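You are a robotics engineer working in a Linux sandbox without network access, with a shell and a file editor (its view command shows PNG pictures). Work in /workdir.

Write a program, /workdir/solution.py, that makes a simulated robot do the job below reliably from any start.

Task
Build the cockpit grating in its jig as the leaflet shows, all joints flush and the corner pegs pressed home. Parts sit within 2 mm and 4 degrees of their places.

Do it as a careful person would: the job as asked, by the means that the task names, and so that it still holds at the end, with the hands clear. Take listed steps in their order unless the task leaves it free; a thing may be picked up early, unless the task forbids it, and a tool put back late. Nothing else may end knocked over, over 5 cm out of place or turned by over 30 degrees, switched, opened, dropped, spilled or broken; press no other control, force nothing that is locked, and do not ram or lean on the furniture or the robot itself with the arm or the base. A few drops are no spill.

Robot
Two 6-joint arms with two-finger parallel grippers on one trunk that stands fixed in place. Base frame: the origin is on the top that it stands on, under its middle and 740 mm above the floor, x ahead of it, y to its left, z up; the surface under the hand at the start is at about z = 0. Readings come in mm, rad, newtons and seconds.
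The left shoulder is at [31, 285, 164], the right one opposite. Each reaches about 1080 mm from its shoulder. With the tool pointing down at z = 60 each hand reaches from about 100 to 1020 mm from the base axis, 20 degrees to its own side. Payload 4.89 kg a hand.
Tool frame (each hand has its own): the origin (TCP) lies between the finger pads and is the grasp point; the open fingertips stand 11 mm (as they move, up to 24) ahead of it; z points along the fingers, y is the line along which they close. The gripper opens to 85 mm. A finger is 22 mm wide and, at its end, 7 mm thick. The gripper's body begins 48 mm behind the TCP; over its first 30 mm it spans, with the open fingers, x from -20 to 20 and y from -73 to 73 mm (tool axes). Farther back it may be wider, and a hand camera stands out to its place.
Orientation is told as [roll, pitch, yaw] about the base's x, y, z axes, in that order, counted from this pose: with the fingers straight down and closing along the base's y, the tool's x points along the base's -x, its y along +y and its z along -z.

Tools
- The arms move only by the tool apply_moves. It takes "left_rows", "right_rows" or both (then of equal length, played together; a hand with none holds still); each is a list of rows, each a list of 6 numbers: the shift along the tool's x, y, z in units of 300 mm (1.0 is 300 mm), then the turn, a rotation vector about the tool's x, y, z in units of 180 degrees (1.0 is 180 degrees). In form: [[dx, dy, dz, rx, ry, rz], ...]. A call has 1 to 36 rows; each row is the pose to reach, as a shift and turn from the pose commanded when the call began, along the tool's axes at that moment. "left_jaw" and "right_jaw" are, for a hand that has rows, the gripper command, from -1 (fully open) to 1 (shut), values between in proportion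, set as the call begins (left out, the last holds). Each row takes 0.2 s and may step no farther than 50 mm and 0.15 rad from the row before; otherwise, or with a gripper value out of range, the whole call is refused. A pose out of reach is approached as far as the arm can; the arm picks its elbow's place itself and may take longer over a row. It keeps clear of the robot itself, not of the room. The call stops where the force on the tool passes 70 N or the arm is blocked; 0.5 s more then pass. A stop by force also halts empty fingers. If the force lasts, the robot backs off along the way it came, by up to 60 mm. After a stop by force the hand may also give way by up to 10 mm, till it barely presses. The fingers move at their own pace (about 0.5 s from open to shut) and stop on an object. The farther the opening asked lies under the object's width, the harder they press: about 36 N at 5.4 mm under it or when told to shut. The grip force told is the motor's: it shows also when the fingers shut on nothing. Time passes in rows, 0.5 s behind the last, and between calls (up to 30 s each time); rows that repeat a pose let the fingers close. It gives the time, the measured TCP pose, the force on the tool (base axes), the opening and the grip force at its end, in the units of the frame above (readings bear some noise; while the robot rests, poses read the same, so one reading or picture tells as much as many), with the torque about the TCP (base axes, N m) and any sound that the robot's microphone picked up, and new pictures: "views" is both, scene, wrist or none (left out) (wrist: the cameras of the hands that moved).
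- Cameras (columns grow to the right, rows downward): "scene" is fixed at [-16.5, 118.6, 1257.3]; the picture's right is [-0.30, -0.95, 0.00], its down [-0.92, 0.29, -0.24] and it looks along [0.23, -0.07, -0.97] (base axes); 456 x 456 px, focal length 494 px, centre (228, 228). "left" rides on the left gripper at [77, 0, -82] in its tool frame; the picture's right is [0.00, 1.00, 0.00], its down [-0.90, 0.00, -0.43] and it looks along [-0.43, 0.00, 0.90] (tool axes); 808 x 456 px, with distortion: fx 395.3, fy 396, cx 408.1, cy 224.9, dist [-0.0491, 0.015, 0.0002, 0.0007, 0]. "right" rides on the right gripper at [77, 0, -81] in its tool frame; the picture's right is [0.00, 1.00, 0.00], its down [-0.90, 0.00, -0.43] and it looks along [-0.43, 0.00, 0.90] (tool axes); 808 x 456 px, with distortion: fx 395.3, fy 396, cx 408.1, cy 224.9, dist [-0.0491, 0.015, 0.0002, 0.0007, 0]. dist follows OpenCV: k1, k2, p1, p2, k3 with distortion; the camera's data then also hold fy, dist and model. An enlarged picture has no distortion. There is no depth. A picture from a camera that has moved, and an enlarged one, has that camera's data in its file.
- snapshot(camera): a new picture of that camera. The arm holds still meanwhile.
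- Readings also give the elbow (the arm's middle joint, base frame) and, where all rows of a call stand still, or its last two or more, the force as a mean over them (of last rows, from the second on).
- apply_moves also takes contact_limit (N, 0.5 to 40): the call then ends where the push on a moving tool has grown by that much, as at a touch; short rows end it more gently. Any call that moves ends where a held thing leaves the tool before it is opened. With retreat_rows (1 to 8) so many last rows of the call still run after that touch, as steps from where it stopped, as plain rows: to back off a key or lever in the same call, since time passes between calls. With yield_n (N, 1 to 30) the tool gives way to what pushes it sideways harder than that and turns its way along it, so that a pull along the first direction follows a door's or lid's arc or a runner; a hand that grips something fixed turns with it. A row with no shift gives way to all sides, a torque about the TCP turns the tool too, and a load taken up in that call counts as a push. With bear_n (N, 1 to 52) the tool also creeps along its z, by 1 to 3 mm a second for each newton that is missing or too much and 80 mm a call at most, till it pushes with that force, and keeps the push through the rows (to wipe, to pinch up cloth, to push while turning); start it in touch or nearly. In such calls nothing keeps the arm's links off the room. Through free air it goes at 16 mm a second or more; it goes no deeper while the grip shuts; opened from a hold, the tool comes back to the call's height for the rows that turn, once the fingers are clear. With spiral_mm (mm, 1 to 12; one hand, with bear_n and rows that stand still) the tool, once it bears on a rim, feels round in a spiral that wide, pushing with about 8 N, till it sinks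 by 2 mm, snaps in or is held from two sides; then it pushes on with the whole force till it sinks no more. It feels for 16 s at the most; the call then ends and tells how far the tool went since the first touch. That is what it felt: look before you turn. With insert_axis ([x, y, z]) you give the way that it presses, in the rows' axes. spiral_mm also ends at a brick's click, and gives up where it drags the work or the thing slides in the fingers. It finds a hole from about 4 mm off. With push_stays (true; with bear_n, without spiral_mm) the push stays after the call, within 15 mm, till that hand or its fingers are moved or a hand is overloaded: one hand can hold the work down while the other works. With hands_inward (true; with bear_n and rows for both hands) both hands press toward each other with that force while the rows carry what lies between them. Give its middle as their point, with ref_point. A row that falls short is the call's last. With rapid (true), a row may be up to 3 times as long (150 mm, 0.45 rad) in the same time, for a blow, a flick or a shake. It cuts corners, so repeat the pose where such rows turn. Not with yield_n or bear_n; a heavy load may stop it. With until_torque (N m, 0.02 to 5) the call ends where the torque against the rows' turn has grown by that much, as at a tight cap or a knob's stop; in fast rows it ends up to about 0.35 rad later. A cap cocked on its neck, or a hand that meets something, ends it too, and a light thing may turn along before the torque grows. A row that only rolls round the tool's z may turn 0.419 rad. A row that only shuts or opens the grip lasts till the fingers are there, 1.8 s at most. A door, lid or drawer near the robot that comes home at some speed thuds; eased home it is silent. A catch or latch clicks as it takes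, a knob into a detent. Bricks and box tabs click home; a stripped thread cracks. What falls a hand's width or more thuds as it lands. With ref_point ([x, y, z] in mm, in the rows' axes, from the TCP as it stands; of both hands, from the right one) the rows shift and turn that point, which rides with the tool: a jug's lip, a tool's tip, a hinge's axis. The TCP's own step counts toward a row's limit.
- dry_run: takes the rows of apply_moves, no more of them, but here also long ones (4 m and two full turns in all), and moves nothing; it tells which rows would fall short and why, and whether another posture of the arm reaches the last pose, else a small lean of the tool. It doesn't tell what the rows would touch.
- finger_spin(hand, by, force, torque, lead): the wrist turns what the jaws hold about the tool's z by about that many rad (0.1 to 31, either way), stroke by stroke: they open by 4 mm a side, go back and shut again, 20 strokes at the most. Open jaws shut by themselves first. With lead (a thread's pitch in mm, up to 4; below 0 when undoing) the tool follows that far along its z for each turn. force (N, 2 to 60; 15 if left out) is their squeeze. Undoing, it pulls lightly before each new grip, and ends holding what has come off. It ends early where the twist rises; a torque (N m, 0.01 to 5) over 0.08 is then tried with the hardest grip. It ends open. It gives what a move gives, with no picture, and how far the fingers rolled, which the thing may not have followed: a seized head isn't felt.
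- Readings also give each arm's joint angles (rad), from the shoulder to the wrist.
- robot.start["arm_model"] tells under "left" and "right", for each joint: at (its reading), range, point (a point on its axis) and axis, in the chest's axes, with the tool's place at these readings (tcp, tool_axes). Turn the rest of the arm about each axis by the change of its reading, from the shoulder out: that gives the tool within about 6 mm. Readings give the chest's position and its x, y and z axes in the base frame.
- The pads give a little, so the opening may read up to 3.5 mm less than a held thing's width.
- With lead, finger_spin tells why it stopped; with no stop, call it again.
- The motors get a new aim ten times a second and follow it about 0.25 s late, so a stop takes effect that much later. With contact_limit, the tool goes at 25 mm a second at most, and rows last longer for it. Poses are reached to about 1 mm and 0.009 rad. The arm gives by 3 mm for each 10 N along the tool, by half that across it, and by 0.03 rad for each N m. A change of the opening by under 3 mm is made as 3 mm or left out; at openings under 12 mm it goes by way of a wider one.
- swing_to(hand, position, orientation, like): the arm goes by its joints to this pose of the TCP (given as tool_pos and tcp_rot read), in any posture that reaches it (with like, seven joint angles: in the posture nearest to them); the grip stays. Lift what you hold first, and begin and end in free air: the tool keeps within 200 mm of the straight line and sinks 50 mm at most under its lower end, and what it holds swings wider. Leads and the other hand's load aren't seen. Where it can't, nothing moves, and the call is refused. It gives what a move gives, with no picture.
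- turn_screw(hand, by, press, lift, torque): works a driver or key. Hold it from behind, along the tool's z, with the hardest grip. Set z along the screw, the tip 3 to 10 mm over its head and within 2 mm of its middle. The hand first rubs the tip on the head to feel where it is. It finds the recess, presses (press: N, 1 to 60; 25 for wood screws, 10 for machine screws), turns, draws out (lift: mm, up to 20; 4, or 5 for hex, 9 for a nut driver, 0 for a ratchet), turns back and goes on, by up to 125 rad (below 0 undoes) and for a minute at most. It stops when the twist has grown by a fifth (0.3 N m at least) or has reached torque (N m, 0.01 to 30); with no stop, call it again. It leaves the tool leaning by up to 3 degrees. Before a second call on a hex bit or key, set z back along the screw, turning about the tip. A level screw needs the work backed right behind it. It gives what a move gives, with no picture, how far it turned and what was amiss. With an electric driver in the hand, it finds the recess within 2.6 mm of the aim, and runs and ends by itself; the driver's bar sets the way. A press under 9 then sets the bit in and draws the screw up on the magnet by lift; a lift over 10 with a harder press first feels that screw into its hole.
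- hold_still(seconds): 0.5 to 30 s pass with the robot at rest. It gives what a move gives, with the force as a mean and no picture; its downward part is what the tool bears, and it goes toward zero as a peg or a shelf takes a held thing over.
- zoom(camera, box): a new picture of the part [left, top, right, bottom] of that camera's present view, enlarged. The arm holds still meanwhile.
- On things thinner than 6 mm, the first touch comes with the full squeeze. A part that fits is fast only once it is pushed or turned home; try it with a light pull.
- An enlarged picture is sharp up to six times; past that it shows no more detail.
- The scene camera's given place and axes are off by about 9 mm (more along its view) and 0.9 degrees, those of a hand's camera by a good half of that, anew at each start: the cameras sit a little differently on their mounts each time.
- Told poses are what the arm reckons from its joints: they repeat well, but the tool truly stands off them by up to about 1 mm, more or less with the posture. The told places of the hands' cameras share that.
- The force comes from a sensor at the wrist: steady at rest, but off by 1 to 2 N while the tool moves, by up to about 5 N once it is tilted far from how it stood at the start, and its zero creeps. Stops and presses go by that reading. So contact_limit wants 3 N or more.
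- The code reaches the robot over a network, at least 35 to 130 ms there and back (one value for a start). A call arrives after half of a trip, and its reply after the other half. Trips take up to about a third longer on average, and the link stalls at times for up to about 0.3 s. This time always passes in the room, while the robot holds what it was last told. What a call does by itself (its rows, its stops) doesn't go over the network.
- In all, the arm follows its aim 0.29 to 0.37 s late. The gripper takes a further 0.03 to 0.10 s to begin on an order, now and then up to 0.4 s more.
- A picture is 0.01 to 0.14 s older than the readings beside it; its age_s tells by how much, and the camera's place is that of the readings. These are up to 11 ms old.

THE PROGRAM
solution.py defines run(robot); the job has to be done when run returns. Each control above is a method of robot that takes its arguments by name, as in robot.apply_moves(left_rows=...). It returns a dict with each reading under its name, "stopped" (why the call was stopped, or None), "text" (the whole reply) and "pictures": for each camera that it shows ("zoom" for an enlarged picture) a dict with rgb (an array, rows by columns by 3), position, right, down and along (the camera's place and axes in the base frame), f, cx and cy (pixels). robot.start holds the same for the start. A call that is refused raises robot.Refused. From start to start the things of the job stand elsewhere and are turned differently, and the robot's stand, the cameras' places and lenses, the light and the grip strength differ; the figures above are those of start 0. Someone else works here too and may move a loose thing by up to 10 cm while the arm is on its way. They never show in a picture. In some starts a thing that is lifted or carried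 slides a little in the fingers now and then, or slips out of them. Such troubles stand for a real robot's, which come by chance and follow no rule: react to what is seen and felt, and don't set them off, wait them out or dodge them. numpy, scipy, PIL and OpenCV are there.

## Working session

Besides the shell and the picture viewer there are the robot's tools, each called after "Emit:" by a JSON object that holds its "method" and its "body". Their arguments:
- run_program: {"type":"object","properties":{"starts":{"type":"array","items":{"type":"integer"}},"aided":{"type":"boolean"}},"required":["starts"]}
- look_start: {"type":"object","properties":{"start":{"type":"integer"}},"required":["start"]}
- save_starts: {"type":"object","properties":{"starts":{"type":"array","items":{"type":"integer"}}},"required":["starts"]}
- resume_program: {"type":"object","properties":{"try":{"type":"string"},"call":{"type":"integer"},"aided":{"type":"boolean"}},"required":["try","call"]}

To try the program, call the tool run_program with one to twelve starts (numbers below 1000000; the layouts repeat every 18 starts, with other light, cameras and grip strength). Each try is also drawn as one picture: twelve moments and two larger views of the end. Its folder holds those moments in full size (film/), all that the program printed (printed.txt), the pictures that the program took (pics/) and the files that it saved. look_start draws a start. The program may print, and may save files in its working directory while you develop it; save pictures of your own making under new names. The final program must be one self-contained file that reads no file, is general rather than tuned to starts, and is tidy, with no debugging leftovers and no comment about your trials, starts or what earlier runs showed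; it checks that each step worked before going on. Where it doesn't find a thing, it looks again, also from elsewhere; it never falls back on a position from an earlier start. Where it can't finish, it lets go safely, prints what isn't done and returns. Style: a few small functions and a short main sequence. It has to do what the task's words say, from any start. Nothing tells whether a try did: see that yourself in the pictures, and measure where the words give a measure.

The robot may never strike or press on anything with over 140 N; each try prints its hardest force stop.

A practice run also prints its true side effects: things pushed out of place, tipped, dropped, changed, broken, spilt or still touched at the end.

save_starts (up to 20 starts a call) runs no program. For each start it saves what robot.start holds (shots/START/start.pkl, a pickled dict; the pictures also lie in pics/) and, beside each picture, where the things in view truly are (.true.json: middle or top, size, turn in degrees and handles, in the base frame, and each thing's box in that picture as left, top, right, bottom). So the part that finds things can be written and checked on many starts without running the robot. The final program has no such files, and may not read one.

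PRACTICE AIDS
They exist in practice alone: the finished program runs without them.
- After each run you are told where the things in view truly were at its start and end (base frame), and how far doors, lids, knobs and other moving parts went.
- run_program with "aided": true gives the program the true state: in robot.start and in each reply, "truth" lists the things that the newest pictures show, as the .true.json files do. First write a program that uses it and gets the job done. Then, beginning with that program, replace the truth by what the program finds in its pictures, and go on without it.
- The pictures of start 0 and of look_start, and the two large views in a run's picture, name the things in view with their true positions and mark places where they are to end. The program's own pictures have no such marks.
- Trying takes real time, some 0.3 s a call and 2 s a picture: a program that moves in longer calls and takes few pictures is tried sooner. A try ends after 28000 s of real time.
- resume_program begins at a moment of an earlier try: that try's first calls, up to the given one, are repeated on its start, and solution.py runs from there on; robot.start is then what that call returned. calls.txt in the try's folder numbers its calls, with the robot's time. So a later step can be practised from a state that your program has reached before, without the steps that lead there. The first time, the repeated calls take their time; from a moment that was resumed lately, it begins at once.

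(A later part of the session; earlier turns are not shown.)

Emit:
{"method": "run_program", "body": {"starts": [391,392,393,394,395,396,397,398,399,400,401,403]}}

```text
start 391: the program ran to its end; ended at 1246 s after 696 calls; force stops 0; side effects: none; picture: runs/075_start391/film.png
truly, at the start (base frame, mm): long frame rail middle [381.0, 257.0, 10.0], turned 6.0 degrees; long frame rail middle [370.0, 318.0, 10.0], turned 0.0 degrees; long batten middle [384.0, 376.0, 10.0], turned 0.0 degrees; long batten middle [394.0, 419.0, 10.0], turned 2.0 degrees; long batten middle [260.0, 486.0, 10.0], turned 178.0 degrees; short frame rail middle [227.0, 10.0, 10.0], turned -80.0 degrees; short frame rail middle [212.0, -130.0, 10.0], turned -178.0 degrees; short batten middle [587.0, -78.0, 10.0], turned -88.0 degrees; ash batten middle [330.0, -253.0, 10.0], turned 0.0 degrees; short batten middle [348.0, -299.0, 10.0], turned 4.0 degrees; ash batten middle [330.0, -347.0, 10.0], turned 0.0 degrees; short batten middle [266.0, -517.0, 10.0], turned -85.0 degrees; corner peg middle [241.0, -179.0, 5.0], turned -79.0 degrees; corner peg middle [411.0, -170.0, 5.0], turned -99.0 degrees; corner peg middle [544.0, -244.0, 5.0], turned 168.0 degrees; corner peg middle [546.0, -405.0, 5.0], turned -82.0 degrees
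truly, at the end (base frame, mm): long frame rail middle [310.0, 50.0, 25.0], turned 90.0 degrees; long frame rail middle [480.0, 50.0, 25.0], turned 90.0 degrees; long batten middle [355.0, 50.0, 25.0], turned -90.0 degrees; long batten middle [395.0, 50.0, 25.0], turned 90.0 degrees; long batten middle [435.0, 50.0, 25.0], turned 90.0 degrees; short frame rail middle [395.0, 175.0, 25.0], turned 0.0 degrees; short frame rail middle [396.0, -75.0, 25.0], turned -180.0 degrees; short batten middle [395.0, 130.0, 25.0], turned 0.0 degrees; ash batten middle [395.0, 90.0, 25.0], turned 0.0 degrees; short batten middle [395.0, -30.0, 25.0], turned 0.0 degrees; ash batten middle [395.0, 10.0, 25.0], turned 0.0 degrees; short batten middle [395.0, 50.0, 25.0], turned 0.0 degrees; corner peg middle [310.0, -75.0, 33.0], turned -100.0 degrees
long frame rail: it is no longer where it was seen
The grating is built.

start 392: the program ran to its end; ended at 1373 s after 775 calls; force stops 0; side effects: none; picture: runs/075_start392/film.png
truly, at the start (base frame, mm): long frame rail middle [319.0, 267.0, 10.0], turned -3.0 degrees; long frame rail middle [342.0, 330.0, 10.0], turned 0.0 degrees; long batten middle [412.0, 370.0, 10.0], turned 0.0 degrees; long batten middle [479.0, 409.0, 10.0], turned 179.0 degrees; long batten middle [419.0, 562.0, 10.0], turned 1.0 degrees; short frame rail middle [530.0, 186.0, 10.0], turned 95.0 degrees; short frame rail middle [177.0, 50.0, 10.0], turned -160.0 degrees; short batten middle [331.0, -129.0, 10.0], turned 9.0 degrees; ash batten middle [271.0, -265.0, 10.0], turned 28.0 degrees; short batten middle [459.0, -234.0, 10.0], turned -89.0 degrees; ash batten middle [309.0, -356.0, 10.0], turned 1.0 degrees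; short batten middle [367.0, -409.0, 10.0], turned 1.0 degrees; corner peg middle [404.0, -236.0, 5.0], turned 67.0 degrees; corner peg middle [537.0, -6.0, 5.0], turned 111.0 degrees; corner peg middle [467.0, -474.0, 5.0], turned -159.0 degrees; corner peg middle [312.0, -459.0, 5.0], turned 33.0 degrees
truly, at the end (base frame, mm): long frame rail middle [310.0, 50.0, 25.0], turned -90.0 degrees; long frame rail middle [480.0, 50.0, 25.0], turned -90.0 degrees; long batten middle [355.0, 50.0, 25.0], turned 90.0 degrees; long batten middle [435.0, 50.0, 25.0], turned 90.0 degrees; long batten middle [395.0, 50.0, 25.0], turned 90.0 degrees; short frame rail middle [395.0, 175.0, 25.0], turned -180.0 degrees; short frame rail middle [396.0, -75.0, 25.0], turned -180.0 degrees; short batten middle [395.0, -30.0, 25.0], turned 0.0 degrees; ash batten middle [395.0, 10.0, 25.0], turned -180.0 degrees; short batten middle [395.0, 130.0, 25.0], turned 0.0 degrees; ash batten middle [395.0, 90.0, 25.0], turned -180.0 degrees; short batten middle [395.0, 50.0, 25.0], turned 0.0 degrees; corner peg middle [310.0, -75.0, 33.0], turned -98.0 degrees
The grating is built.

start 393: the program ran to its end; ended at 1281 s after 714 calls; force stops 0; side effects: none; picture: runs/075_start393/film.png
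truly, at the start (base frame, mm): long frame rail middle [376.0, 203.0, 10.0], turned -4.0 degrees; long frame rail middle [325.0, 272.0, 10.0], turned -4.0 degrees; long batten middle [333.0, 334.0, 10.0], turned -180.0 degrees; long batten middle [370.0, 371.0, 10.0], turned 0.0 degrees; long batten middle [355.0, 512.0, 10.0], turned 132.0 degrees; short frame rail middle [192.0, 18.0, 10.0], turned -69.0 degrees; short frame rail middle [255.0, -178.0, 10.0], turned 0.0 degrees; short batten middle [264.0, -225.0, 10.0], turned 4.0 degrees; ash batten middle [336.0, -294.0, 10.0], turned 11.0 degrees; short batten middle [330.0, -350.0, 10.0], turned 0.0 degrees; ash batten middle [293.0, -415.0, 10.0], turned 2.0 degrees; short batten middle [384.0, -554.0, 10.0], turned -10.0 degrees; corner peg middle [555.0, -13.0, 5.0], turned 45.0 degrees; corner peg middle [557.0, -223.0, 5.0], turned -39.0 degrees; corner peg middle [528.0, -137.0, 5.0], turned -61.0 degrees; corner peg middle [548.0, -323.0, 5.0], turned -132.0 degrees
truly, at the end (base frame, mm): long frame rail middle [480.0, 0.0, 25.0], turned -90.0 degrees; long frame rail middle [310.0, 0.0, 25.0], turned -90.0 degrees; long batten middle [355.0, 0.0, 25.0], turned 90.0 degrees; long batten middle [395.0, 0.0, 25.0], turned 90.0 degrees; long batten middle [435.0, 0.0, 25.0], turned 90.0 degrees; short frame rail middle [395.0, 125.0, 25.0], turned 0.0 degrees; short frame rail middle [396.0, -125.0, 25.0], turned 0.0 degrees; short batten middle [395.0, -80.0, 25.0], turned 0.0 degrees; ash batten middle [395.0, -40.0, 25.0], turned 0.0 degrees; short batten middle [395.0, 0.0, 25.0], turned 0.0 degrees; ash batten middle [395.0, 40.0, 25.0], turned 0.0 degrees; short batten middle [395.0, 80.0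, 25.0], turned 0.0 degrees; corner peg middle [310.0, -125.0, 33.0], turned -120.0 degrees
The grating is built.

start 394: the program ran to its end; ended at 1317 s after 711 calls; force stops 0; side effects: none; picture: runs/075_start394/film.png
truly, at the start (base frame, mm): long frame rail middle [340.0, 192.0, 10.0], turned 7.0 degrees; long frame rail middle [297.0, 272.0, 10.0], turned -3.0 degrees; long batten middle [445.0, 357.0, 10.0], turned 9.0 degrees; long batten middle [387.0, 467.0, 10.0], turned 4.0 degrees; long batten middle [387.0, 419.0, 10.0], turned 0.0 degrees; short frame rail middle [224.0, 44.0, 10.0], turned -78.0 degrees; short frame rail middle [331.0, -192.0, 10.0], turned -10.0 degrees; short batten middle [352.0, -283.0, 10.0], turned 5.0 degrees; ash batten middle [133.0, -191.0, 10.0], turned -74.0 degrees; short batten middle [474.0, -502.0, 10.0], turned 46.0 degrees; ash batten middle [425.0, -391.0, 10.0], turned 178.0 degrees; short batten middle [272.0, -463.0, 10.0], turned 79.0 degrees; corner peg middle [425.0, -344.0, 5.0], turned -40.0 degrees; corner peg middle [314.0, -325.0, 5.0], turned -90.0 degrees; corner peg middle [556.0, -163.0, 5.0], turned 68.0 degrees; corner peg middle [537.0, -213.0, 5.0], turned -27.0 degrees
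truly, at the end (base frame, mm): long frame rail middle [480.0, 0.0, 25.0], turned 90.0 degrees; long frame rail middle [310.0, 0.0, 25.0], turned -90.0 degrees; long batten middle [435.0, 0.0, 25.0], turned 90.0 degrees; long batten middle [395.0, 0.0, 25.0], turned 90.0 degrees; long batten middle [355.0, 0.0, 25.0], turned 90.0 degrees; short frame rail middle [396.0, -125.0, 25.0], turned 0.0 degrees; short frame rail middle [396.0, 125.0, 25.0], turned 0.0 degrees; short batten middle [395.0, -80.0, 25.0], turned 0.0 degrees; ash batten middle [395.0, -40.0, 25.0], turned 0.0 degrees; short batten middle [395.0, 80.0, 25.0], turned 0.0 degrees; ash batten middle [395.0, 40.0, 25.0], turned 180.0 degrees; short batten middle [395.0, 0.0, 25.0], turned 0.0 degrees; corner peg middle [311.0, -125.0, 33.0], turned -83.0 degrees
The grating is built.

start 395: the program ran to its end; ended at 1419 s after 787 calls; force stops 0; side effects: none; picture: runs/075_start395/film.png
truly, at the start (base frame, mm): long frame rail middle [228.0, 39.0, 10.0], turned 3.0 degrees; long frame rail middle [375.0, 111.0, 10.0], turned 1.0 degrees; long batten middle [320.0, 184.0, 10.0], turned -5.0 degrees; long batten middle [391.0, 346.0, 10.0], turned 20.0 degrees; long batten middle [290.0, 251.0, 10.0], turned -1.0 degrees; short frame rail middle [161.0, -215.0, 10.0], turned -62.0 degrees; short frame rail middle [336.0, -339.0, 10.0], turned 8.0 degrees; short batten middle [343.0, -401.0, 10.0], turned -6.0 degrees; ash batten middle [309.0, -453.0, 10.0], turned 3.0 degrees; short batten middle [318.0, -504.0, 10.0], turned 3.0 degrees; ash batten middle [231.0, -569.0, 10.0], turned -13.0 degrees; short batten middle [307.0, -691.0, 10.0], turned -136.0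 degrees; corner peg middle [542.0, -365.0, 5.0], turned 99.0 degrees; corner peg middle [557.0, -510.0, 5.0], turned -123.0 degrees; corner peg middle [659.0, -376.0, 5.0], turned 154.0 degrees; leaflet middle [673.0, -94.0, 133.0], turned -96.0 degrees
truly, at the end (base frame, mm): long frame rail middle [480.0, -150.0, 25.0], turned 90.0 degrees; long frame rail middle [310.0, -150.0, 25.0], turned 90.0 degrees; long batten middle [395.0, -150.0, 25.0], turned -90.0 degrees; long batten middle [435.0, -150.0, 25.0], turned 90.0 degrees; long batten middle [355.0, -150.0, 25.0], turned 90.0 degrees; short frame rail middle [396.0, -275.0, 25.0], turned 0.0 degrees; short frame rail middle [396.0, -25.0, 25.0], turned 0.0 degrees; short batten middle [395.0, -150.0, 25.0], turned 0.0 degrees; ash batten middle [395.0, -190.0, 25.0], turned -180.0 degrees; short batten middle [395.0, -70.0, 25.0], turned 0.0 degrees; ash batten middle [395.0, -110.0, 25.0], turned -180.0 degrees; short batten middle [395.0, -230.0, 25.0], turned -180.0 degrees; corner peg middle [311.0, -275.0, 33.0], turned -98.0 degrees
The grating is built.

start 396: the program ran to its end; ended at 1335 s after 714 calls; force stops 0; side effects: none; picture: runs/075_start396/film.png
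truly, at the start (base frame, mm): long frame rail middle [436.0, 243.0, 10.0], turned -1.0 degrees; long frame rail middle [424.0, 316.0, 10.0], turned 177.0 degrees; long batten middle [334.0, 369.0, 10.0], turned 2.0 degrees; long batten middle [365.0, 440.0, 10.0], turned 5.0 degrees; short frame rail middle [217.0, 53.0, 10.0], turned -89.0 degrees; short frame rail middle [336.0, -141.0, 10.0], turned -3.0 degrees; short batten middle [551.0, -37.0, 10.0], turned 87.0 degrees; ash batten middle [327.0, -219.0, 10.0], turned 17.0 degrees; short batten middle [96.0, -146.0, 10.0], turned 53.0 degrees; ash batten middle [259.0, -442.0, 10.0], turned 39.0 degrees; short batten middle [449.0, -441.0, 10.0], turned 37.0 degrees; corner peg middle [341.0, -296.0, 5.0], turned 104.0 degrees; corner peg middle [589.0, -209.0, 5.0], turned 51.0 degrees; corner peg middle [632.0, -248.0, 5.0], turned -88.0 degrees; corner peg middle [625.0, -289.0, 5.0], turned -132.0 degrees; leaflet middle [699.0, 74.0, 133.0], turned -93.0 degrees
truly, at the end (base frame, mm): long frame rail middle [310.0, 50.0, 25.0], turned -90.0 degrees; long frame rail middle [480.0, 50.0, 25.0], turned 90.0 degrees; long batten middle [355.0, 50.0, 25.0], turned -90.0 degrees; long batten middle [395.0, 50.0, 25.0], turned -90.0 degrees; long batten middle [435.0, 50.0, 25.0], turned 90.0 degrees; short frame rail middle [395.0, -75.0, 25.0], turned 0.0 degrees; short frame rail middle [395.0, 175.0, 25.0], turned 0.0 degrees; short batten middle [395.0, -30.0, 25.0], turned -180.0 degrees; ash batten middle [395.0, 90.0, 25.0], turned 0.0 degrees; short batten middle [395.0, 50.0, 25.0], turned 0.0 degrees; ash batten middle [395.0, 10.0, 25.0], turned 0.0 degrees; short batten middle [395.0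, 130.0, 25.0], turned 0.0 degrees; corner peg middle [310.0, -75.0, 33.0], turned -80.0 degrees
The grating is built.

start 397: the program ran to its end; ended at 1313 s after 709 calls; force stops 0; side effects: none; picture: runs/075_start397/film.png
truly, at the start (base frame, mm): long frame rail middle [349.0, 318.0, 10.0], turned 174.0 degrees; long frame rail middle [434.0, 381.0, 10.0], turned 179.0 degrees; long batten middle [391.0, 459.0, 10.0], turned 4.0 degrees; long batten middle [400.0, 590.0, 10.0], turned 173.0 degrees; long batten middle [407.0, 512.0, 10.0], turned 3.0 degrees; short frame rail middle [236.0, 94.0, 10.0], turned -100.0 degrees; short frame rail middle [374.0, -83.0, 10.0], turned 8.0 degrees; short batten middle [270.0, -162.0, 10.0], turned 2.0 degrees; ash batten middle [330.0, -203.0, 10.0], turned 0.0 degrees; short batten middle [353.0, -253.0, 10.0], turned 0.0 degrees; ash batten middle [287.0, -293.0, 10.0], turned -1.0 degrees; short batten middle [468.0, -423.0, 10.0], turned 82.0 degrees; corner peg middle [138.0, -84.0, 5.0], turned 86.0 degrees; corner peg middle [601.0, -254.0, 5.0], turned 27.0 degrees; corner peg middle [386.0, -402.0, 5.0], turned 106.0 degrees; corner peg middle [573.0, -193.0, 5.0], turned -50.0 degrees
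truly, at the end (base frame, mm): long frame rail middle [480.0, 100.0, 25.0], turned 90.0 degrees; long frame rail middle [310.0, 100.0, 25.0], turned 90.0 degrees; long batten middle [395.0, 100.0, 25.0], turned 90.0 degrees; long batten middle [355.0, 100.0, 25.0], turned 90.0 degrees; long batten middle [435.0, 100.0, 25.0], turned 90.0 degrees; short frame rail middle [395.0, 225.0, 25.0], turned 180.0 degrees; short frame rail middle [396.0, -25.0, 25.0], turned 0.0 degrees; short batten middle [395.0, 180.0, 25.0], turned 0.0 degrees; ash batten middle [395.0, 140.0, 25.0], turned 0.0 degrees; short batten middle [395.0, 100.0, 25.0], turned 0.0 degrees; ash batten middle [395.0, 60.0, 25.0], turned 0.0 degrees; short batten middle [395.0, 20.0, 25.0], turned 180.0 degrees; corner peg middle [311.0, -25.0, 33.0], turned -99.0 degrees
The grating is built.

start 398: the program ran to its end; ended at 1500 s after 828 calls; force stops 1, the hardest at 70 N; side effects: none; picture: runs/075_start398/film.png
truly, at the start (base frame, mm): long frame rail middle [361.0, 269.0, 10.0], turned 0.0 degrees; long frame rail middle [374.0, 340.0, 10.0], turned -3.0 degrees; long batten middle [382.0, 551.0, 10.0], turned 2.0 degrees; long batten middle [451.0, 408.0, 10.0], turned 6.0 degrees; long batten middle [321.0, 469.0, 10.0], turned -6.0 degrees; short frame rail middle [165.0, 201.0, 10.0], turned -93.0 degrees; short frame rail middle [607.0, -232.0, 10.0], turned -96.0 degrees; short batten middle [307.0, -200.0, 10.0], turned 3.0 degrees; ash batten middle [252.0, -275.0, 10.0], turned -2.0 degrees; short batten middle [194.0, -131.0, 10.0], turned 3.0 degrees; ash batten middle [331.0, -346.0, 10.0], turned -3.0 degrees; short batten middle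 [318.0, -394.0, 10.0], turned 2.0 degrees; corner peg middle [532.0, -113.0, 5.0], turned -120.0 degrees; corner peg middle [409.0, -305.0, 5.0], turned -81.0 degrees; corner peg middle [405.0, -148.0, 5.0], turned 114.0 degrees; corner peg middle [182.0, -329.0, 5.0], turned -174.0 degrees
truly, at the end (base frame, mm): long frame rail middle [310.0, 50.0, 25.0], turned 90.0 degrees; long frame rail middle [480.0, 50.0, 25.0], turned -90.0 degrees; long batten middle [355.0, 50.0, 25.0], turned 90.0 degrees; long batten middle [395.0, 50.0, 25.0], turned -90.0 degrees; long batten middle [435.0, 50.0, 25.0], turned -90.0 degrees; short frame rail middle [396.0, -75.0, 25.0], turned 180.0 degrees; short frame rail middle [395.0, 175.0, 25.0], turned 180.0 degrees; short batten middle [395.0, 130.0, 25.0], turned 0.0 degrees; ash batten middle [395.0, 10.0, 25.0], turned 0.0 degrees; short batten middle [395.0, -30.0, 25.0], turned 0.0 degrees; ash batten middle [395.0, 90.0, 25.0], turned 0.0 degrees; short batten middle [395.0, 50.0, 25.0], turned 180.0 degrees; corner peg middle [310.0, -75.0, 33.0], turned 99.0 degrees
long batten: the left arm was held up: stopped in row 5 (left hand): the held thing left the tool; the commanded pose is now the measured one
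ash batten: it is no longer where it was seen
The grating is built.

start 399: the program ran to its end; ended at 1652 s after 907 calls; force stops 0; side effects: none; picture: runs/075_start399/film.png
truly, at the start (base frame, mm): long frame rail middle [310.0, 446.0, 10.0], turned 9.0 degrees; long frame rail middle [275.0, 527.0, 10.0], turned -1.0 degrees; long batten middle [392.0, 577.0, 10.0], turned -3.0 degrees; long batten middle [394.0, 634.0, 10.0], turned -3.0 degrees; long batten middle [257.0, 777.0, 10.0], turned -4.0 degrees; short frame rail middle [168.0, 237.0, 10.0], turned 77.0 degrees; short frame rail middle [351.0, 49.0, 10.0], turned -4.0 degrees; short batten middle [352.0, -46.0, 10.0], turned 4.0 degrees; ash batten middle [179.0, -197.0, 10.0], turned 6.0 degrees; short batten middle [257.0, -97.0, 10.0], turned -173.0 degrees; ash batten middle [264.0, -150.0, 10.0], turned 0.0 degrees; short batten middle [476.0, -209.0, 10.0], turned 170.0 degrees; corner peg middle [425.0, -100.0, 5.0], turned -101.0 degrees; corner peg middle [505.0, -155.0, 5.0], turned -72.0 degrees; corner peg middle [213.0, 83.0, 5.0], turned -137.0 degrees; corner peg middle [559.0, -153.0, 5.0], turned -80.0 degrees
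truly, at the end (base frame, mm): long frame rail middle [480.0, 250.0, 25.0], turned -90.0 degrees; long frame rail middle [310.0, 250.0, 25.0], turned 90.0 degrees; long batten middle [395.0, 250.0, 25.0], turned -90.0 degrees; long batten middle [355.0, 250.0, 25.0], turned -90.0 degrees; long batten middle [435.0, 250.0, 25.0], turned -90.0 degrees; short frame rail middle [396.0, 375.0, 25.0], turned 0.0 degrees; short frame rail middle [396.0, 125.0, 25.0], turned 0.0 degrees; short batten middle [395.0, 250.0, 25.0], turned 0.0 degrees; ash batten middle [395.0, 210.0, 25.0], turned 0.0 degrees; short batten middle [395.0, 170.0, 25.0], turned 180.0 degrees; ash batten middle [395.0, 290.0, 25.0], turned 0.0 degrees; short batten middle [395.0, 330.0, 25.0], turned 180.0 degrees; corner peg middle [311.0, 125.0, 33.0], turned -86.0 degrees
long frame rail: it is no longer where it was seen
long frame rail: the right arm was held up: stopped in row 5 (right hand): the held thing left the tool; the commanded pose is now the measured one
long frame rail: the fingers did not close on it
long frame rail: it has slipped out of the fingers
ash batten: the fingers find no room beside it
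The grating is built.

start 400: the program ran to its end; ended at 1531 s after 872 calls; force stops 0; side effects: none; picture: runs/075_start400/film.png
truly, at the start (base frame, mm): long frame rail middle [381.0, 59.0, 10.0], turned 9.0 degrees; long frame rail middle [427.0, 222.0, 10.0], turned 4.0 degrees; long batten middle [332.0, 143.0, 10.0], turned -5.0 degrees; long batten middle [374.0, 347.0, 10.0], turned 6.0 degrees; long batten middle [400.0, 279.0, 10.0], turned 3.0 degrees; short frame rail middle [190.0, -69.0, 10.0], turned -142.0 degrees; short frame rail middle [130.0, -258.0, 10.0], turned -170.0 degrees; short batten middle [287.0, -352.0, 10.0], turned -22.0 degrees; ash batten middle [317.0, -465.0, 10.0], turned 12.0 degrees; short batten middle [561.0, -327.0, 10.0], turned 95.0 degrees; ash batten middle [253.0, -549.0, 10.0], turned -4.0 degrees; short batten middle [207.0, -671.0, 10.0], turned 11.0 degrees; corner peg middle [455.0, -328.0, 5.0], turned 135.0 degrees; corner peg middle [454.0, -440.0, 5.0], turned 12.0 degrees; corner peg middle [437.0, -372.0, 5.0], turned -93.0 degrees; corner peg middle [330.0, -610.0, 5.0], turned 67.0 degrees
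truly, at the end (base frame, mm): long frame rail middle [310.0, -150.0, 25.0], turned 90.0 degrees; long frame rail middle [480.0, -150.0, 25.0], turned 90.0 degrees; long batten middle [435.0, -150.0, 25.0], turned -90.0 degrees; long batten middle [395.0, -150.0, 25.0], turned 90.0 degrees; long batten middle [355.0, -150.0, 25.0], turned 90.0 degrees; short frame rail middle [395.0, -25.0, 25.0], turned -180.0 degrees; short frame rail middle [396.0, -275.0, 25.0], turned -180.0 degrees; short batten middle [395.0, -150.0, 25.0], turned 0.0 degrees; ash batten middle [395.0, -190.0, 25.0], turned -180.0 degrees; short batten middle [395.0, -70.0, 25.0], turned -180.0 degrees; ash batten middle [395.0, -110.0, 25.0], turned -180.0 degrees; short batten middle [395.0, -230.0, 25.0], turned -180.0 degrees; corner peg middle [310.0, -275.0, 33.0], turned -11.0 degrees
short batten: the right arm was held up: stopped in row 8 (right hand): the held thing left the tool; the commanded pose is now the measured one
short batten: the right arm was held up: stopped in row 5 (right hand): the held thing left the tool; the commanded pose is now the measured one
short batten: the right arm was held up: stopped in row 6 (right hand): the held thing left the tool; the commanded pose is now the measured one
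The grating is built.

start 401: the program ran to its end; ended at 1215 s after 701 calls; force stops 0; side effects: none; picture: runs/075_start401/film.png
truly, at the start (base frame, mm): long frame rail middle [306.0, 325.0, 10.0], turned 178.0 degrees; long frame rail middle [293.0, 383.0, 10.0], turned 0.0 degrees; long batten middle [303.0, 469.0, 10.0], turned 11.0 degrees; long batten middle [443.0, 558.0, 10.0], turned -1.0 degrees; long batten middle [361.0, 632.0, 10.0], turned 14.0 degrees; short frame rail middle [239.0, 184.0, 10.0], turned 83.0 degrees; short frame rail middle [295.0, -32.0, 10.0], turned 5.0 degrees; short batten middle [308.0, -83.0, 10.0], turned -1.0 degrees; ash batten middle [332.0, -151.0, 10.0], turned -6.0 degrees; short batten middle [298.0, -205.0, 10.0], turned 3.0 degrees; ash batten middle [330.0, -247.0, 10.0], turned 0.0 degrees; short batten middle [356.0, -289.0, 10.0], turned 5.0 degrees; corner peg middle [566.0, -205.0, 5.0], turned -87.0 degrees; corner peg middle [565.0, 42.0, 5.0], turned -39.0 degrees; corner peg middle [455.0, -37.0, 5.0], turned -176.0 degrees; leaflet middle [701.0, 118.0, 133.0], turned -87.0 degrees
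truly, at the end (base frame, mm): long frame rail middle [310.0, 150.0, 25.0], turned 90.0 degrees; long frame rail middle [480.0, 150.0, 25.0], turned -90.0 degrees; long batten middle [435.0, 150.0, 25.0], turned -90.0 degrees; long batten middle [395.0, 150.0, 25.0], turned -90.0 degrees; long batten middle [355.0, 150.0, 25.0], turned 90.0 degrees; short frame rail middle [395.0, 275.0, 25.0], turned 0.0 degrees; short frame rail middle [396.0, 25.0, 25.0], turned 0.0 degrees; short batten middle [395.0, 230.0, 25.0], turned 0.0 degrees; ash batten middle [395.0, 110.0, 25.0], turned 0.0 degrees; short batten middle [395.0, 150.0, 25.0], turned 0.0 degrees; ash batten middle [395.0, 190.0, 25.0], turned 0.0 degrees; short batten middle [395.0, 70.0, 25.0], turned 0.0 degrees; corner peg middle [310.0, 25.0, 33.0], turned 82.0 degrees
The grating is built.

start 403: the program ran to its end; ended at 1304 s after 721 calls; force stops 0; side effects: none; picture: runs/075_start403/film.png
truly, at the start (base frame, mm): long frame rail middle [75.0, 241.0, 10.0], turned -146.0 degrees; long frame rail middle [382.0, 607.0, 10.0], turned -6.0 degrees; long batten middle [429.0, 407.0, 10.0], turned 173.0 degrees; long batten middle [322.0, 470.0, 10.0], turned -4.0 degrees; long batten middle [199.0, 529.0, 10.0], turned 2.0 degrees; short frame rail middle [184.0, 27.0, 10.0], turned -82.0 degrees; short frame rail middle [260.0, -104.0, 10.0], turned 1.0 degrees; short batten middle [300.0, -199.0, 10.0], turned 6.0 degrees; ash batten middle [285.0, -426.0, 10.0], turned -27.0 degrees; short batten middle [260.0, -248.0, 10.0], turned 1.0 degrees; ash batten middle [280.0, -300.0, 10.0], turned 5.0 degrees; short batten middle [280.0, -344.0, 10.0],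 turned 0.0 degrees; corner peg middle [500.0, 87.0, 5.0], turned -127.0 degrees; corner peg middle [465.0, -74.0, 5.0], turned -95.0 degrees; corner peg middle [540.0, -238.0, 5.0], turned 17.0 degrees; corner peg middle [510.0, 19.0, 5.0], turned 30.0 degrees
truly, at the end (base frame, mm): long frame rail middle [260.0, 100.0, 25.0], turned -90.0 degrees; long frame rail middle [430.0, 100.0, 25.0], turned -90.0 degrees; long batten middle [345.0, 100.0, 25.0], turned 90.0 degrees; long batten middle [385.0, 100.0, 25.0], turned -90.0 degrees; long batten middle [305.0, 100.0, 25.0], turned 90.0 degrees; short frame rail middle [345.0, 225.0, 25.0], turned 180.0 degrees; short frame rail middle [346.0, -25.0, 25.0], turned 0.0 degrees; short batten middle [345.0, 180.0, 25.0], turned 0.0 degrees; ash batten middle [345.0, 140.0, 25.0], turned 0.0 degrees; short batten middle [345.0, 20.0, 25.0], turned 0.0 degrees; ash batten middle [345.0, 60.0, 25.0], turned -180.0 degrees; short batten middle [345.0, 100.0, 25.0], turned 0.0 degrees; corner peg middle [260.0, -25.0, 33.0], turned -79.0 degrees
short frame rail: it is no longer where it was seen
The grating is built.
```

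```bash
cd /workdir; for d in runs/075_*; do echo -n "${d##*start}:$(tail -1 $d/calls.txt | cut -d' ' -f1) "; done; cat old/final_b.py tmp/inspect_end.py > solution.py; python3 -m py_compile solution.py; echo; cat runs/075_start398/printed.txt | cut -c1-100; grep -v -E 'apply_moves$|dry_run$|snapshot$' runs/075_start398/calls.txt | head -5
```

```text
391:696 392:775 393:714 394:711 395:787 396:714 397:709 398:828 399:907 400:872 401:701 403:721 
long batten: the left arm was held up: stopped in row 5 (left hand): the held thing left the tool; t
ash batten: it is no longer where it was seen
The grating is built.
```

Emit:
{"method": "resume_program", "body": {"try": "runs/075_start391", "call": 696, "aided": true}}

```text
start 391: the program ran to its end; ended at 1268 s after 21 calls; force stops 0; side effects: none; picture: runs/076_start391/film.png
truly, at the start (base frame, mm): long frame rail middle [381.0, 257.0, 10.0], turned 6.0 degrees; long frame rail middle [370.0, 318.0, 10.0], turned 0.0 degrees; long batten middle [384.0, 376.0, 10.0], turned 0.0 degrees; long batten middle [394.0, 419.0, 10.0], turned 2.0 degrees; long batten middle [260.0, 486.0, 10.0], turned 178.0 degrees; short frame rail middle [227.0, 10.0, 10.0], turned -80.0 degrees; short frame rail middle [212.0, -130.0, 10.0], turned -178.0 degrees; short batten middle [587.0, -78.0, 10.0], turned -88.0 degrees; ash batten middle [330.0, -253.0, 10.0], turned 0.0 degrees; short batten middle [348.0, -299.0, 10.0], turned 4.0 degrees; ash batten middle [330.0, -347.0, 10.0], turned 0.0 degrees; short batten middle [266.0, -517.0, 10.0], turned -85.0 degrees; corner peg middle [241.0, -179.0, 5.0], turned -79.0 degrees; corner peg middle [411.0, -170.0, 5.0], turned -99.0 degrees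; corner peg middle [544.0, -244.0, 5.0], turned 168.0 degrees; corner peg middle [546.0, -405.0, 5.0], turned -82.0 degrees
truly, at the end (base frame, mm): long frame rail middle [310.0, 50.0, 25.0], turned 90.0 degrees; long frame rail middle [480.0, 50.0, 25.0], turned 90.0 degrees; long batten middle [355.0, 50.0, 25.0], turned -90.0 degrees; long batten middle [395.0, 50.0, 25.0], turned 90.0 degrees; long batten middle [435.0, 50.0, 25.0], turned 90.0 degrees; short frame rail middle [395.0, 175.0, 25.0], turned 0.0 degrees; short frame rail middle [396.0, -75.0, 25.0], turned -180.0 degrees; short batten middle [395.0, 130.0, 25.0], turned 0.0 degrees; ash batten middle [395.0, 90.0, 25.0], turned 0.0 degrees; short batten middle [395.0, -30.0, 25.0], turned 0.0 degrees; ash batten middle [395.0, 10.0, 25.0], turned 0.0 degrees; short batten middle [395.0, 50.0, 25.0], turned 0.0 degrees; corner peg middle [310.0, 175.0, 33.0], turned -83.0 degrees; corner peg middle [480.0, 175.0, 33.0], turned -82.0 degrees; corner peg middle [310.0, -75.0, 33.0], turned -100.0 degrees; corner peg middle [481.0, -75.0, 33.0], turned -91.0 degrees
CHECK bars 12 z [25.0] tilt [0] pegs 4 [[310.0, 175.0, 33.0], [480.0, 175.0, 33.0], [310.0, -75.0, 33.0], [481.0, -75.0, 33.0]]
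```

Emit:
{"method": "resume_program", "body": {"try": "runs/075_start392", "call": 775, "aided": true}}

```text
start 392: the program ran to its end; ended at 1394 s after 21 calls; force stops 0; side effects: none; picture: runs/077_start392/film.png
truly, at the start (base frame, mm): long frame rail middle [319.0, 267.0, 10.0], turned -3.0 degrees; long frame rail middle [342.0, 330.0, 10.0], turned 0.0 degrees; long batten middle [412.0, 370.0, 10.0], turned 0.0 degrees; long batten middle [479.0, 409.0, 10.0], turned 179.0 degrees; long batten middle [419.0, 562.0, 10.0], turned 1.0 degrees; short frame rail middle [530.0, 186.0, 10.0], turned 95.0 degrees; short frame rail middle [177.0, 50.0, 10.0], turned -160.0 degrees; short batten middle [331.0, -129.0, 10.0], turned 9.0 degrees; ash batten middle [271.0, -265.0, 10.0], turned 28.0 degrees; short batten middle [459.0, -234.0, 10.0], turned -89.0 degrees; ash batten middle [309.0, -356.0, 10.0], turned 1.0 degrees; short batten middle [367.0, -409.0, 10.0], turned 1.0 degrees; corner peg middle [404.0, -236.0, 5.0], turned 67.0 degrees; corner peg middle [537.0, -6.0, 5.0], turned 111.0 degrees; corner peg middle [467.0, -474.0, 5.0], turned -159.0 degrees; corner peg middle [312.0, -459.0, 5.0], turned 33.0 degrees
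truly, at the end (base frame, mm): long frame rail middle [310.0, 50.0, 25.0], turned -90.0 degrees; long frame rail middle [480.0, 50.0, 25.0], turned -90.0 degrees; long batten middle [355.0, 50.0, 25.0], turned 90.0 degrees; long batten middle [435.0, 50.0, 25.0], turned 90.0 degrees; long batten middle [395.0, 50.0, 25.0], turned 90.0 degrees; short frame rail middle [395.0, 175.0, 25.0], turned -180.0 degrees; short frame rail middle [396.0, -75.0, 25.0], turned -180.0 degrees; short batten middle [395.0, -30.0, 25.0], turned 0.0 degrees; ash batten middle [395.0, 10.0, 25.0], turned -180.0 degrees; short batten middle [395.0, 130.0, 25.0], turned 0.0 degrees; ash batten middle [395.0, 90.0, 25.0], turned -180.0 degrees; short batten middle [395.0, 50.0, 25.0], turned 0.0 degrees; corner peg middle [480.0, 175.0, 33.0], turned -83.0 degrees; corner peg middle [481.0, -74.0, 33.0], turned 83.0 degrees; corner peg middle [310.0, 175.0, 33.0], turned -83.0 degrees; corner peg middle [310.0, -75.0, 33.0], turned -98.0 degrees
CHECK bars 12 z [25.0] tilt [0] pegs 4 [[480.0, 175.0, 33.0], [481.0, -74.0, 33.0], [310.0, 175.0, 33.0], [310.0, -75.0, 33.0]]
```

Emit:
{"method": "resume_program", "body": {"try": "runs/075_start393", "call": 714, "aided": true}}

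```text
start 393: the program ran to its end; ended at 1302 s after 21 calls; force stops 0; side effects: none; picture: runs/078_start393/film.png
truly, at the start (base frame, mm): long frame rail middle [376.0, 203.0, 10.0], turned -4.0 degrees; long frame rail middle [325.0, 272.0, 10.0], turned -4.0 degrees; long batten middle [333.0, 334.0, 10.0], turned -180.0 degrees; long batten middle [370.0, 371.0, 10.0], turned 0.0 degrees; long batten middle [355.0, 512.0, 10.0], turned 132.0 degrees; short frame rail middle [192.0, 18.0, 10.0], turned -69.0 degrees; short frame rail middle [255.0, -178.0, 10.0], turned 0.0 degrees; short batten middle [264.0, -225.0, 10.0], turned 4.0 degrees; ash batten middle [336.0, -294.0, 10.0], turned 11.0 degrees; short batten middle [330.0, -350.0, 10.0], turned 0.0 degrees; ash batten middle [293.0, -415.0, 10.0], turned 2.0 degrees; short batten middle [384.0, -554.0, 10.0], turned -10.0 degrees; corner peg middle [555.0, -13.0, 5.0], turned 45.0 degrees; corner peg middle [557.0, -223.0, 5.0], turned -39.0 degrees; corner peg middle [528.0, -137.0, 5.0], turned -61.0 degrees; corner peg middle [548.0, -323.0, 5.0], turned -132.0 degrees
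truly, at the end (base frame, mm): long frame rail middle [480.0, 0.0, 25.0], turned -90.0 degrees; long frame rail middle [310.0, 0.0, 25.0], turned -90.0 degrees; long batten middle [355.0, 0.0, 25.0], turned 90.0 degrees; long batten middle [395.0, 0.0, 25.0], turned 90.0 degrees; long batten middle [435.0, 0.0, 25.0], turned 90.0 degrees; short frame rail middle [395.0, 125.0, 25.0], turned 0.0 degrees; short frame rail middle [396.0, -125.0, 25.0], turned 0.0 degrees; short batten middle [395.0, -80.0, 25.0], turned 0.0 degrees; ash batten middle [395.0, -40.0, 25.0], turned 0.0 degrees; short batten middle [395.0, 0.0, 25.0], turned 0.0 degrees; ash batten middle [395.0, 40.0, 25.0], turned 0.0 degrees; short batten middle [395.0, 80.0, 25.0], turned 0.0 degrees; corner peg middle [311.0, 125.0, 33.0], turned -83.0 degrees; corner peg middle [481.0, -125.0, 33.0], turned -79.0 degrees; corner peg middle [310.0, -125.0, 33.0], turned -120.0 degrees; corner peg middle [480.0, 125.0, 33.0], turned -97.0 degrees
CHECK bars 12 z [25.0] tilt [0] pegs 4 [[311.0, 125.0, 33.0], [481.0, -125.0, 33.0], [310.0, -125.0, 33.0], [480.0, 125.0, 33.0]]
```

Emit:
{"method": "resume_program", "body": {"try": "runs/075_start394", "call": 711, "aided": true}}

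```text
start 394: the program ran to its end; ended at 1339 s after 21 calls; force stops 0; side effects: none; picture: runs/079_start394/film.png
truly, at the start (base frame, mm): long frame rail middle [340.0, 192.0, 10.0], turned 7.0 degrees; long frame rail middle [297.0, 272.0, 10.0], turned -3.0 degrees; long batten middle [445.0, 357.0, 10.0], turned 9.0 degrees; long batten middle [387.0, 467.0, 10.0], turned 4.0 degrees; long batten middle [387.0, 419.0, 10.0], turned 0.0 degrees; short frame rail middle [224.0, 44.0, 10.0], turned -78.0 degrees; short frame rail middle [331.0, -192.0, 10.0], turned -10.0 degrees; short batten middle [352.0, -283.0, 10.0], turned 5.0 degrees; ash batten middle [133.0, -191.0, 10.0], turned -74.0 degrees; short batten middle [474.0, -502.0, 10.0], turned 46.0 degrees; ash batten middle [425.0, -391.0, 10.0], turned 178.0 degrees; short batten middle [272.0, -463.0, 10.0], turned 79.0 degrees; corner peg middle [425.0, -344.0, 5.0], turned -40.0 degrees; corner peg middle [314.0, -325.0, 5.0], turned -90.0 degrees; corner peg middle [556.0, -163.0, 5.0], turned 68.0 degrees; corner peg middle [537.0, -213.0, 5.0], turned -27.0 degrees
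truly, at the end (base frame, mm): long frame rail middle [480.0, 0.0, 25.0], turned 90.0 degrees; long frame rail middle [310.0, 0.0, 25.0], turned -90.0 degrees; long batten middle [435.0, 0.0, 25.0], turned 90.0 degrees; long batten middle [395.0, 0.0, 25.0], turned 90.0 degrees; long batten middle [355.0, 0.0, 25.0], turned 90.0 degrees; short frame rail middle [396.0, -125.0, 25.0], turned 0.0 degrees; short frame rail middle [396.0, 125.0, 25.0], turned 0.0 degrees; short batten middle [395.0, -80.0, 25.0], turned 0.0 degrees; ash batten middle [395.0, -40.0, 25.0], turned 0.0 degrees; short batten middle [395.0, 80.0, 25.0], turned 0.0 degrees; ash batten middle [395.0, 40.0, 25.0], turned 180.0 degrees; short batten middle [395.0, 0.0, 25.0], turned 0.0 degrees; corner peg middle [481.0, 125.0, 33.0], turned -98.0 degrees; corner peg middle [481.0, -125.0, 33.0], turned -97.0 degrees; corner peg middle [310.0, 125.0, 33.0], turned -97.0 degrees; corner peg middle [311.0, -125.0, 33.0], turned -83.0 degrees
CHECK bars 12 z [25.0] tilt [0] pegs 4 [[481.0, 125.0, 33.0], [481.0, -125.0, 33.0], [310.0, 125.0, 33.0], [311.0, -125.0, 33.0]]
```

Emit:
{"method": "resume_program", "body": {"try": "runs/075_start395", "call": 787, "aided": true}}

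```text
start 395: the program ran to its end; ended at 1440 s after 21 calls; force stops 0; side effects: none; picture: runs/080_start395/film.png
truly, at the start (base frame, mm): long frame rail middle [228.0, 39.0, 10.0], turned 3.0 degrees; long frame rail middle [375.0, 111.0, 10.0], turned 1.0 degrees; long batten middle [320.0, 184.0, 10.0], turned -5.0 degrees; long batten middle [391.0, 346.0, 10.0], turned 20.0 degrees; long batten middle [290.0, 251.0, 10.0], turned -1.0 degrees; short frame rail middle [161.0, -215.0, 10.0], turned -62.0 degrees; short frame rail middle [336.0, -339.0, 10.0], turned 8.0 degrees; short batten middle [343.0, -401.0, 10.0], turned -6.0 degrees; ash batten middle [309.0, -453.0, 10.0], turned 3.0 degrees; short batten middle [318.0, -504.0, 10.0], turned 3.0 degrees; ash batten middle [231.0, -569.0, 10.0], turned -13.0 degrees; short batten middle [307.0, -691.0, 10.0], turned -136.0 degrees; corner peg middle [542.0, -365.0, 5.0], turned 99.0 degrees; corner peg middle [557.0, -510.0, 5.0], turned -123.0 degrees; corner peg middle [659.0, -376.0, 5.0], turned 154.0 degrees; leaflet middle [673.0, -94.0, 133.0], turned -96.0 degrees
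truly, at the end (base frame, mm): long frame rail middle [480.0, -150.0, 25.0], turned 90.0 degrees; long frame rail middle [310.0, -150.0, 25.0], turned 90.0 degrees; long batten middle [395.0, -150.0, 25.0], turned -90.0 degrees; long batten middle [435.0, -150.0, 25.0], turned 90.0 degrees; long batten middle [355.0, -150.0, 25.0], turned 90.0 degrees; short frame rail middle [396.0, -275.0, 25.0], turned 0.0 degrees; short frame rail middle [396.0, -25.0, 25.0], turned 0.0 degrees; short batten middle [395.0, -150.0, 25.0], turned 0.0 degrees; ash batten middle [395.0, -190.0, 25.0], turned -180.0 degrees; short batten middle [395.0, -70.0, 25.0], turned 0.0 degrees; ash batten middle [395.0, -110.0, 25.0], turned -180.0 degrees; short batten middle [395.0, -230.0, 25.0], turned -180.0 degrees; corner peg middle [481.0, -25.0, 33.0], turned 120.0 degrees; corner peg middle [481.0, -275.0, 33.0], turned -98.0 degrees; corner peg middle [311.0, -275.0, 33.0], turned -98.0 degrees; corner peg middle [310.0, -25.0, 33.0], turned -98.0 degrees
CHECK bars 12 z [25.0] tilt [0] pegs 4 [[481.0, -25.0, 33.0], [481.0, -275.0, 33.0], [311.0, -275.0, 33.0], [310.0, -25.0, 33.0]]
```

Emit:
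{"method": "resume_program", "body": {"try": "runs/075_start396", "call": 714, "aided": true}}

```text
start 396: the program ran to its end; ended at 1357 s after 21 calls; force stops 0; side effects: none; picture: runs/081_start396/film.png
truly, at the start (base frame, mm): long frame rail middle [436.0, 243.0, 10.0], turned -1.0 degrees; long frame rail middle [424.0, 316.0, 10.0], turned 177.0 degrees; long batten middle [334.0, 369.0, 10.0], turned 2.0 degrees; long batten middle [365.0, 440.0, 10.0], turned 5.0 degrees; short frame rail middle [217.0, 53.0, 10.0], turned -89.0 degrees; short frame rail middle [336.0, -141.0, 10.0], turned -3.0 degrees; short batten middle [551.0, -37.0, 10.0], turned 87.0 degrees; ash batten middle [327.0, -219.0, 10.0], turned 17.0 degrees; short batten middle [96.0, -146.0, 10.0], turned 53.0 degrees; ash batten middle [259.0, -442.0, 10.0], turned 39.0 degrees; short batten middle [449.0, -441.0, 10.0], turned 37.0 degrees; corner peg middle [341.0, -296.0, 5.0], turned 104.0 degrees; corner peg middle [589.0, -209.0, 5.0], turned 51.0 degrees; corner peg middle [632.0, -248.0, 5.0], turned -88.0 degrees; corner peg middle [625.0, -289.0, 5.0], turned -132.0 degrees; leaflet middle [699.0, 74.0, 133.0], turned -93.0 degrees
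truly, at the end (base frame, mm): long frame rail middle [310.0, 50.0, 25.0], turned -90.0 degrees; long frame rail middle [480.0, 50.0, 25.0], turned 90.0 degrees; long batten middle [355.0, 50.0, 25.0], turned -90.0 degrees; long batten middle [395.0, 50.0, 25.0], turned -90.0 degrees; long batten middle [435.0, 50.0, 25.0], turned 90.0 degrees; short frame rail middle [395.0, -75.0, 25.0], turned 0.0 degrees; short frame rail middle [395.0, 175.0, 25.0], turned 0.0 degrees; short batten middle [395.0, -30.0, 25.0], turned -180.0 degrees; ash batten middle [395.0, 90.0, 25.0], turned 0.0 degrees; short batten middle [395.0, 50.0, 25.0], turned 0.0 degrees; ash batten middle [395.0, 10.0, 25.0], turned 0.0 degrees; short batten middle [395.0, 130.0, 25.0], turned 0.0 degrees; corner peg middle [481.0, -75.0, 33.0], turned -96.0 degrees; corner peg middle [480.0, 175.0, 33.0], turned -90.0 degrees; corner peg middle [310.0, -75.0, 33.0], turned -80.0 degrees; corner peg middle [310.0, 175.0, 33.0], turned -99.0 degrees
CHECK bars 12 z [25.0] tilt [0] pegs 4 [[481.0, -75.0, 33.0], [480.0, 175.0, 33.0], [310.0, -75.0, 33.0], [310.0, 175.0, 33.0]]
```

Emit:
{"method": "resume_program", "body": {"try": "runs/075_start397", "call": 709, "aided": true}}

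```text
start 397: the program ran to its end; ended at 1332 s after 18 calls; force stops 0; side effects: none; picture: runs/082_start397/film.png
truly, at the start (base frame, mm): long frame rail middle [349.0, 318.0, 10.0], turned 174.0 degrees; long frame rail middle [434.0, 381.0, 10.0], turned 179.0 degrees; long batten middle [391.0, 459.0, 10.0], turned 4.0 degrees; long batten middle [400.0, 590.0, 10.0], turned 173.0 degrees; long batten middle [407.0, 512.0, 10.0], turned 3.0 degrees; short frame rail middle [236.0, 94.0, 10.0], turned -100.0 degrees; short frame rail middle [374.0, -83.0, 10.0], turned 8.0 degrees; short batten middle [270.0, -162.0, 10.0], turned 2.0 degrees; ash batten middle [330.0, -203.0, 10.0], turned 0.0 degrees; short batten middle [353.0, -253.0, 10.0], turned 0.0 degrees; ash batten middle [287.0, -293.0, 10.0], turned -1.0 degrees; short batten middle [468.0, -423.0, 10.0], turned 82.0 degrees; corner peg middle [138.0, -84.0, 5.0], turned 86.0 degrees; corner peg middle [601.0, -254.0, 5.0], turned 27.0 degrees; corner peg middle [386.0, -402.0, 5.0], turned 106.0 degrees; corner peg middle [573.0, -193.0, 5.0], turned -50.0 degrees
truly, at the end (base frame, mm): long frame rail middle [480.0, 100.0, 25.0], turned 90.0 degrees; long frame rail middle [310.0, 100.0, 25.0], turned 90.0 degrees; long batten middle [395.0, 100.0, 25.0], turned 90.0 degrees; long batten middle [355.0, 100.0, 25.0], turned 90.0 degrees; long batten middle [435.0, 100.0, 25.0], turned 90.0 degrees; short frame rail middle [395.0, 225.0, 25.0], turned 180.0 degrees; short frame rail middle [396.0, -25.0, 25.0], turned 0.0 degrees; short batten middle [395.0, 180.0, 25.0], turned 0.0 degrees; ash batten middle [395.0, 140.0, 25.0], turned 0.0 degrees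; short batten middle [395.0, 100.0, 25.0], turned 0.0 degrees; ash batten middle [395.0, 60.0, 25.0], turned 0.0 degrees; short batten middle [395.0, 20.0, 25.0], turned 180.0 degrees; corner peg middle [311.0, -25.0, 33.0], turned -99.0 degrees; corner peg middle [311.0, 225.0, 33.0], turned -82.0 degrees; corner peg middle [480.0, 225.0, 33.0], turned -101.0 degrees; corner peg middle [481.0, -25.0, 33.0], turned -101.0 degrees
CHECK bars 12 z [25.0] tilt [0] pegs 4 [[311.0, -25.0, 33.0], [311.0, 225.0, 33.0], [480.0, 225.0, 33.0], [481.0, -25.0, 33.0]]
```

Emit:
{"method": "resume_program", "body": {"try": "runs/075_start398", "call": 828, "aided": true}}

```text
start 398: the program ran to its end; ended at 1523 s after 21 calls; force stops 1, the hardest at 70 N; side effects: none; picture: runs/083_start398/film.png
truly, at the start (base frame, mm): long frame rail middle [361.0, 269.0, 10.0], turned 0.0 degrees; long frame rail middle [374.0, 340.0, 10.0], turned -3.0 degrees; long batten middle [382.0, 551.0, 10.0], turned 2.0 degrees; long batten middle [451.0, 408.0, 10.0], turned 6.0 degrees; long batten middle [321.0, 469.0, 10.0], turned -6.0 degrees; short frame rail middle [165.0, 201.0, 10.0], turned -93.0 degrees; short frame rail middle [607.0, -232.0, 10.0], turned -96.0 degrees; short batten middle [307.0, -200.0, 10.0], turned 3.0 degrees; ash batten middle [252.0, -275.0, 10.0], turned -2.0 degrees; short batten middle [194.0, -131.0, 10.0], turned 3.0 degrees; ash batten middle [331.0, -346.0, 10.0], turned -3.0 degrees; short batten middle [318.0, -394.0, 10.0], turned 2.0 degrees; corner peg middle [532.0, -113.0, 5.0], turned -120.0 degrees; corner peg middle [409.0, -305.0, 5.0], turned -81.0 degrees; corner peg middle [405.0, -148.0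, 5.0], turned 114.0 degrees; corner peg middle [182.0, -329.0, 5.0], turned -174.0 degrees
truly, at the end (base frame, mm): long frame rail middle [310.0, 50.0, 25.0], turned 90.0 degrees; long frame rail middle [480.0, 50.0, 25.0], turned -90.0 degrees; long batten middle [355.0, 50.0, 25.0], turned 90.0 degrees; long batten middle [395.0, 50.0, 25.0], turned -90.0 degrees; long batten middle [435.0, 50.0, 25.0], turned -90.0 degrees; short frame rail middle [396.0, -75.0, 25.0], turned 180.0 degrees; short frame rail middle [395.0, 175.0, 25.0], turned 180.0 degrees; short batten middle [395.0, 130.0, 25.0], turned 0.0 degrees; ash batten middle [395.0, 10.0, 25.0], turned 0.0 degrees; short batten middle [395.0, -30.0, 25.0], turned 0.0 degrees; ash batten middle [395.0, 90.0, 25.0], turned 0.0 degrees; short batten middle [395.0, 50.0, 25.0], turned 180.0 degrees; corner peg middle [481.0, -75.0, 33.0], turned -81.0 degrees; corner peg middle [310.0, 175.0, 33.0], turned -81.0 degrees; corner peg middle [481.0, 175.0, 33.0], turned -82.0 degrees; corner peg middle [310.0, -75.0, 33.0], turned 99.0 degrees
CHECK bars 12 z [25.0] tilt [0] pegs 4 [[481.0, -75.0, 33.0], [310.0, 175.0, 33.0], [481.0, 175.0, 33.0], [310.0, -75.0, 33.0]]
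```

Emit:
{"method": "resume_program", "body": {"try": "runs/075_start399", "call": 907, "aided": true}}

```text
start 399: the program ran to its end; ended at 1667 s after 15 calls; force stops 0; side effects: none; picture: runs/084_start399/film.png
truly, at the start (base frame, mm): long frame rail middle [310.0, 446.0, 10.0], turned 9.0 degrees; long frame rail middle [275.0, 527.0, 10.0], turned -1.0 degrees; long batten middle [392.0, 577.0, 10.0], turned -3.0 degrees; long batten middle [394.0, 634.0, 10.0], turned -3.0 degrees; long batten middle [257.0, 777.0, 10.0], turned -4.0 degrees; short frame rail middle [168.0, 237.0, 10.0], turned 77.0 degrees; short frame rail middle [351.0, 49.0, 10.0], turned -4.0 degrees; short batten middle [352.0, -46.0, 10.0], turned 4.0 degrees; ash batten middle [179.0, -197.0, 10.0], turned 6.0 degrees; short batten middle [257.0, -97.0, 10.0], turned -173.0 degrees; ash batten middle [264.0, -150.0, 10.0], turned 0.0 degrees; short batten middle [476.0, -209.0, 10.0], turned 170.0 degrees; corner peg middle [425.0, -100.0, 5.0], turned -101.0 degrees; corner peg middle [505.0, -155.0, 5.0], turned -72.0 degrees; corner peg middle [213.0, 83.0, 5.0], turned -137.0 degrees; corner peg middle [559.0, -153.0, 5.0], turned -80.0 degrees
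truly, at the end (base frame, mm): long frame rail middle [480.0, 250.0, 25.0], turned -90.0 degrees; long frame rail middle [310.0, 250.0, 25.0], turned 90.0 degrees; long batten middle [395.0, 250.0, 25.0], turned -90.0 degrees; long batten middle [355.0, 250.0, 25.0], turned -90.0 degrees; long batten middle [435.0, 250.0, 25.0], turned -90.0 degrees; short frame rail middle [396.0, 375.0, 25.0], turned 0.0 degrees; short frame rail middle [396.0, 125.0, 25.0], turned 0.0 degrees; short batten middle [395.0, 250.0, 25.0], turned 0.0 degrees; ash batten middle [395.0, 210.0, 25.0], turned 0.0 degrees; short batten middle [395.0, 170.0, 25.0], turned 180.0 degrees; ash batten middle [395.0, 290.0, 25.0], turned 0.0 degrees; short batten middle [395.0, 330.0, 25.0], turned 180.0 degrees; corner peg middle [311.0, 375.0, 33.0], turned 60.0 degrees; corner peg middle [311.0, 125.0, 33.0], turned -86.0 degrees; leaflet middle [689.0, 361.0, 133.0], turned -83.0 degrees
CHECK bars 12 z [25.0] tilt [0] pegs 4 [[480.0, 375.0, 33.0], [481.0, 125.0, 33.0], [311.0, 375.0, 33.0], [311.0, 125.0, 33.0]]
```

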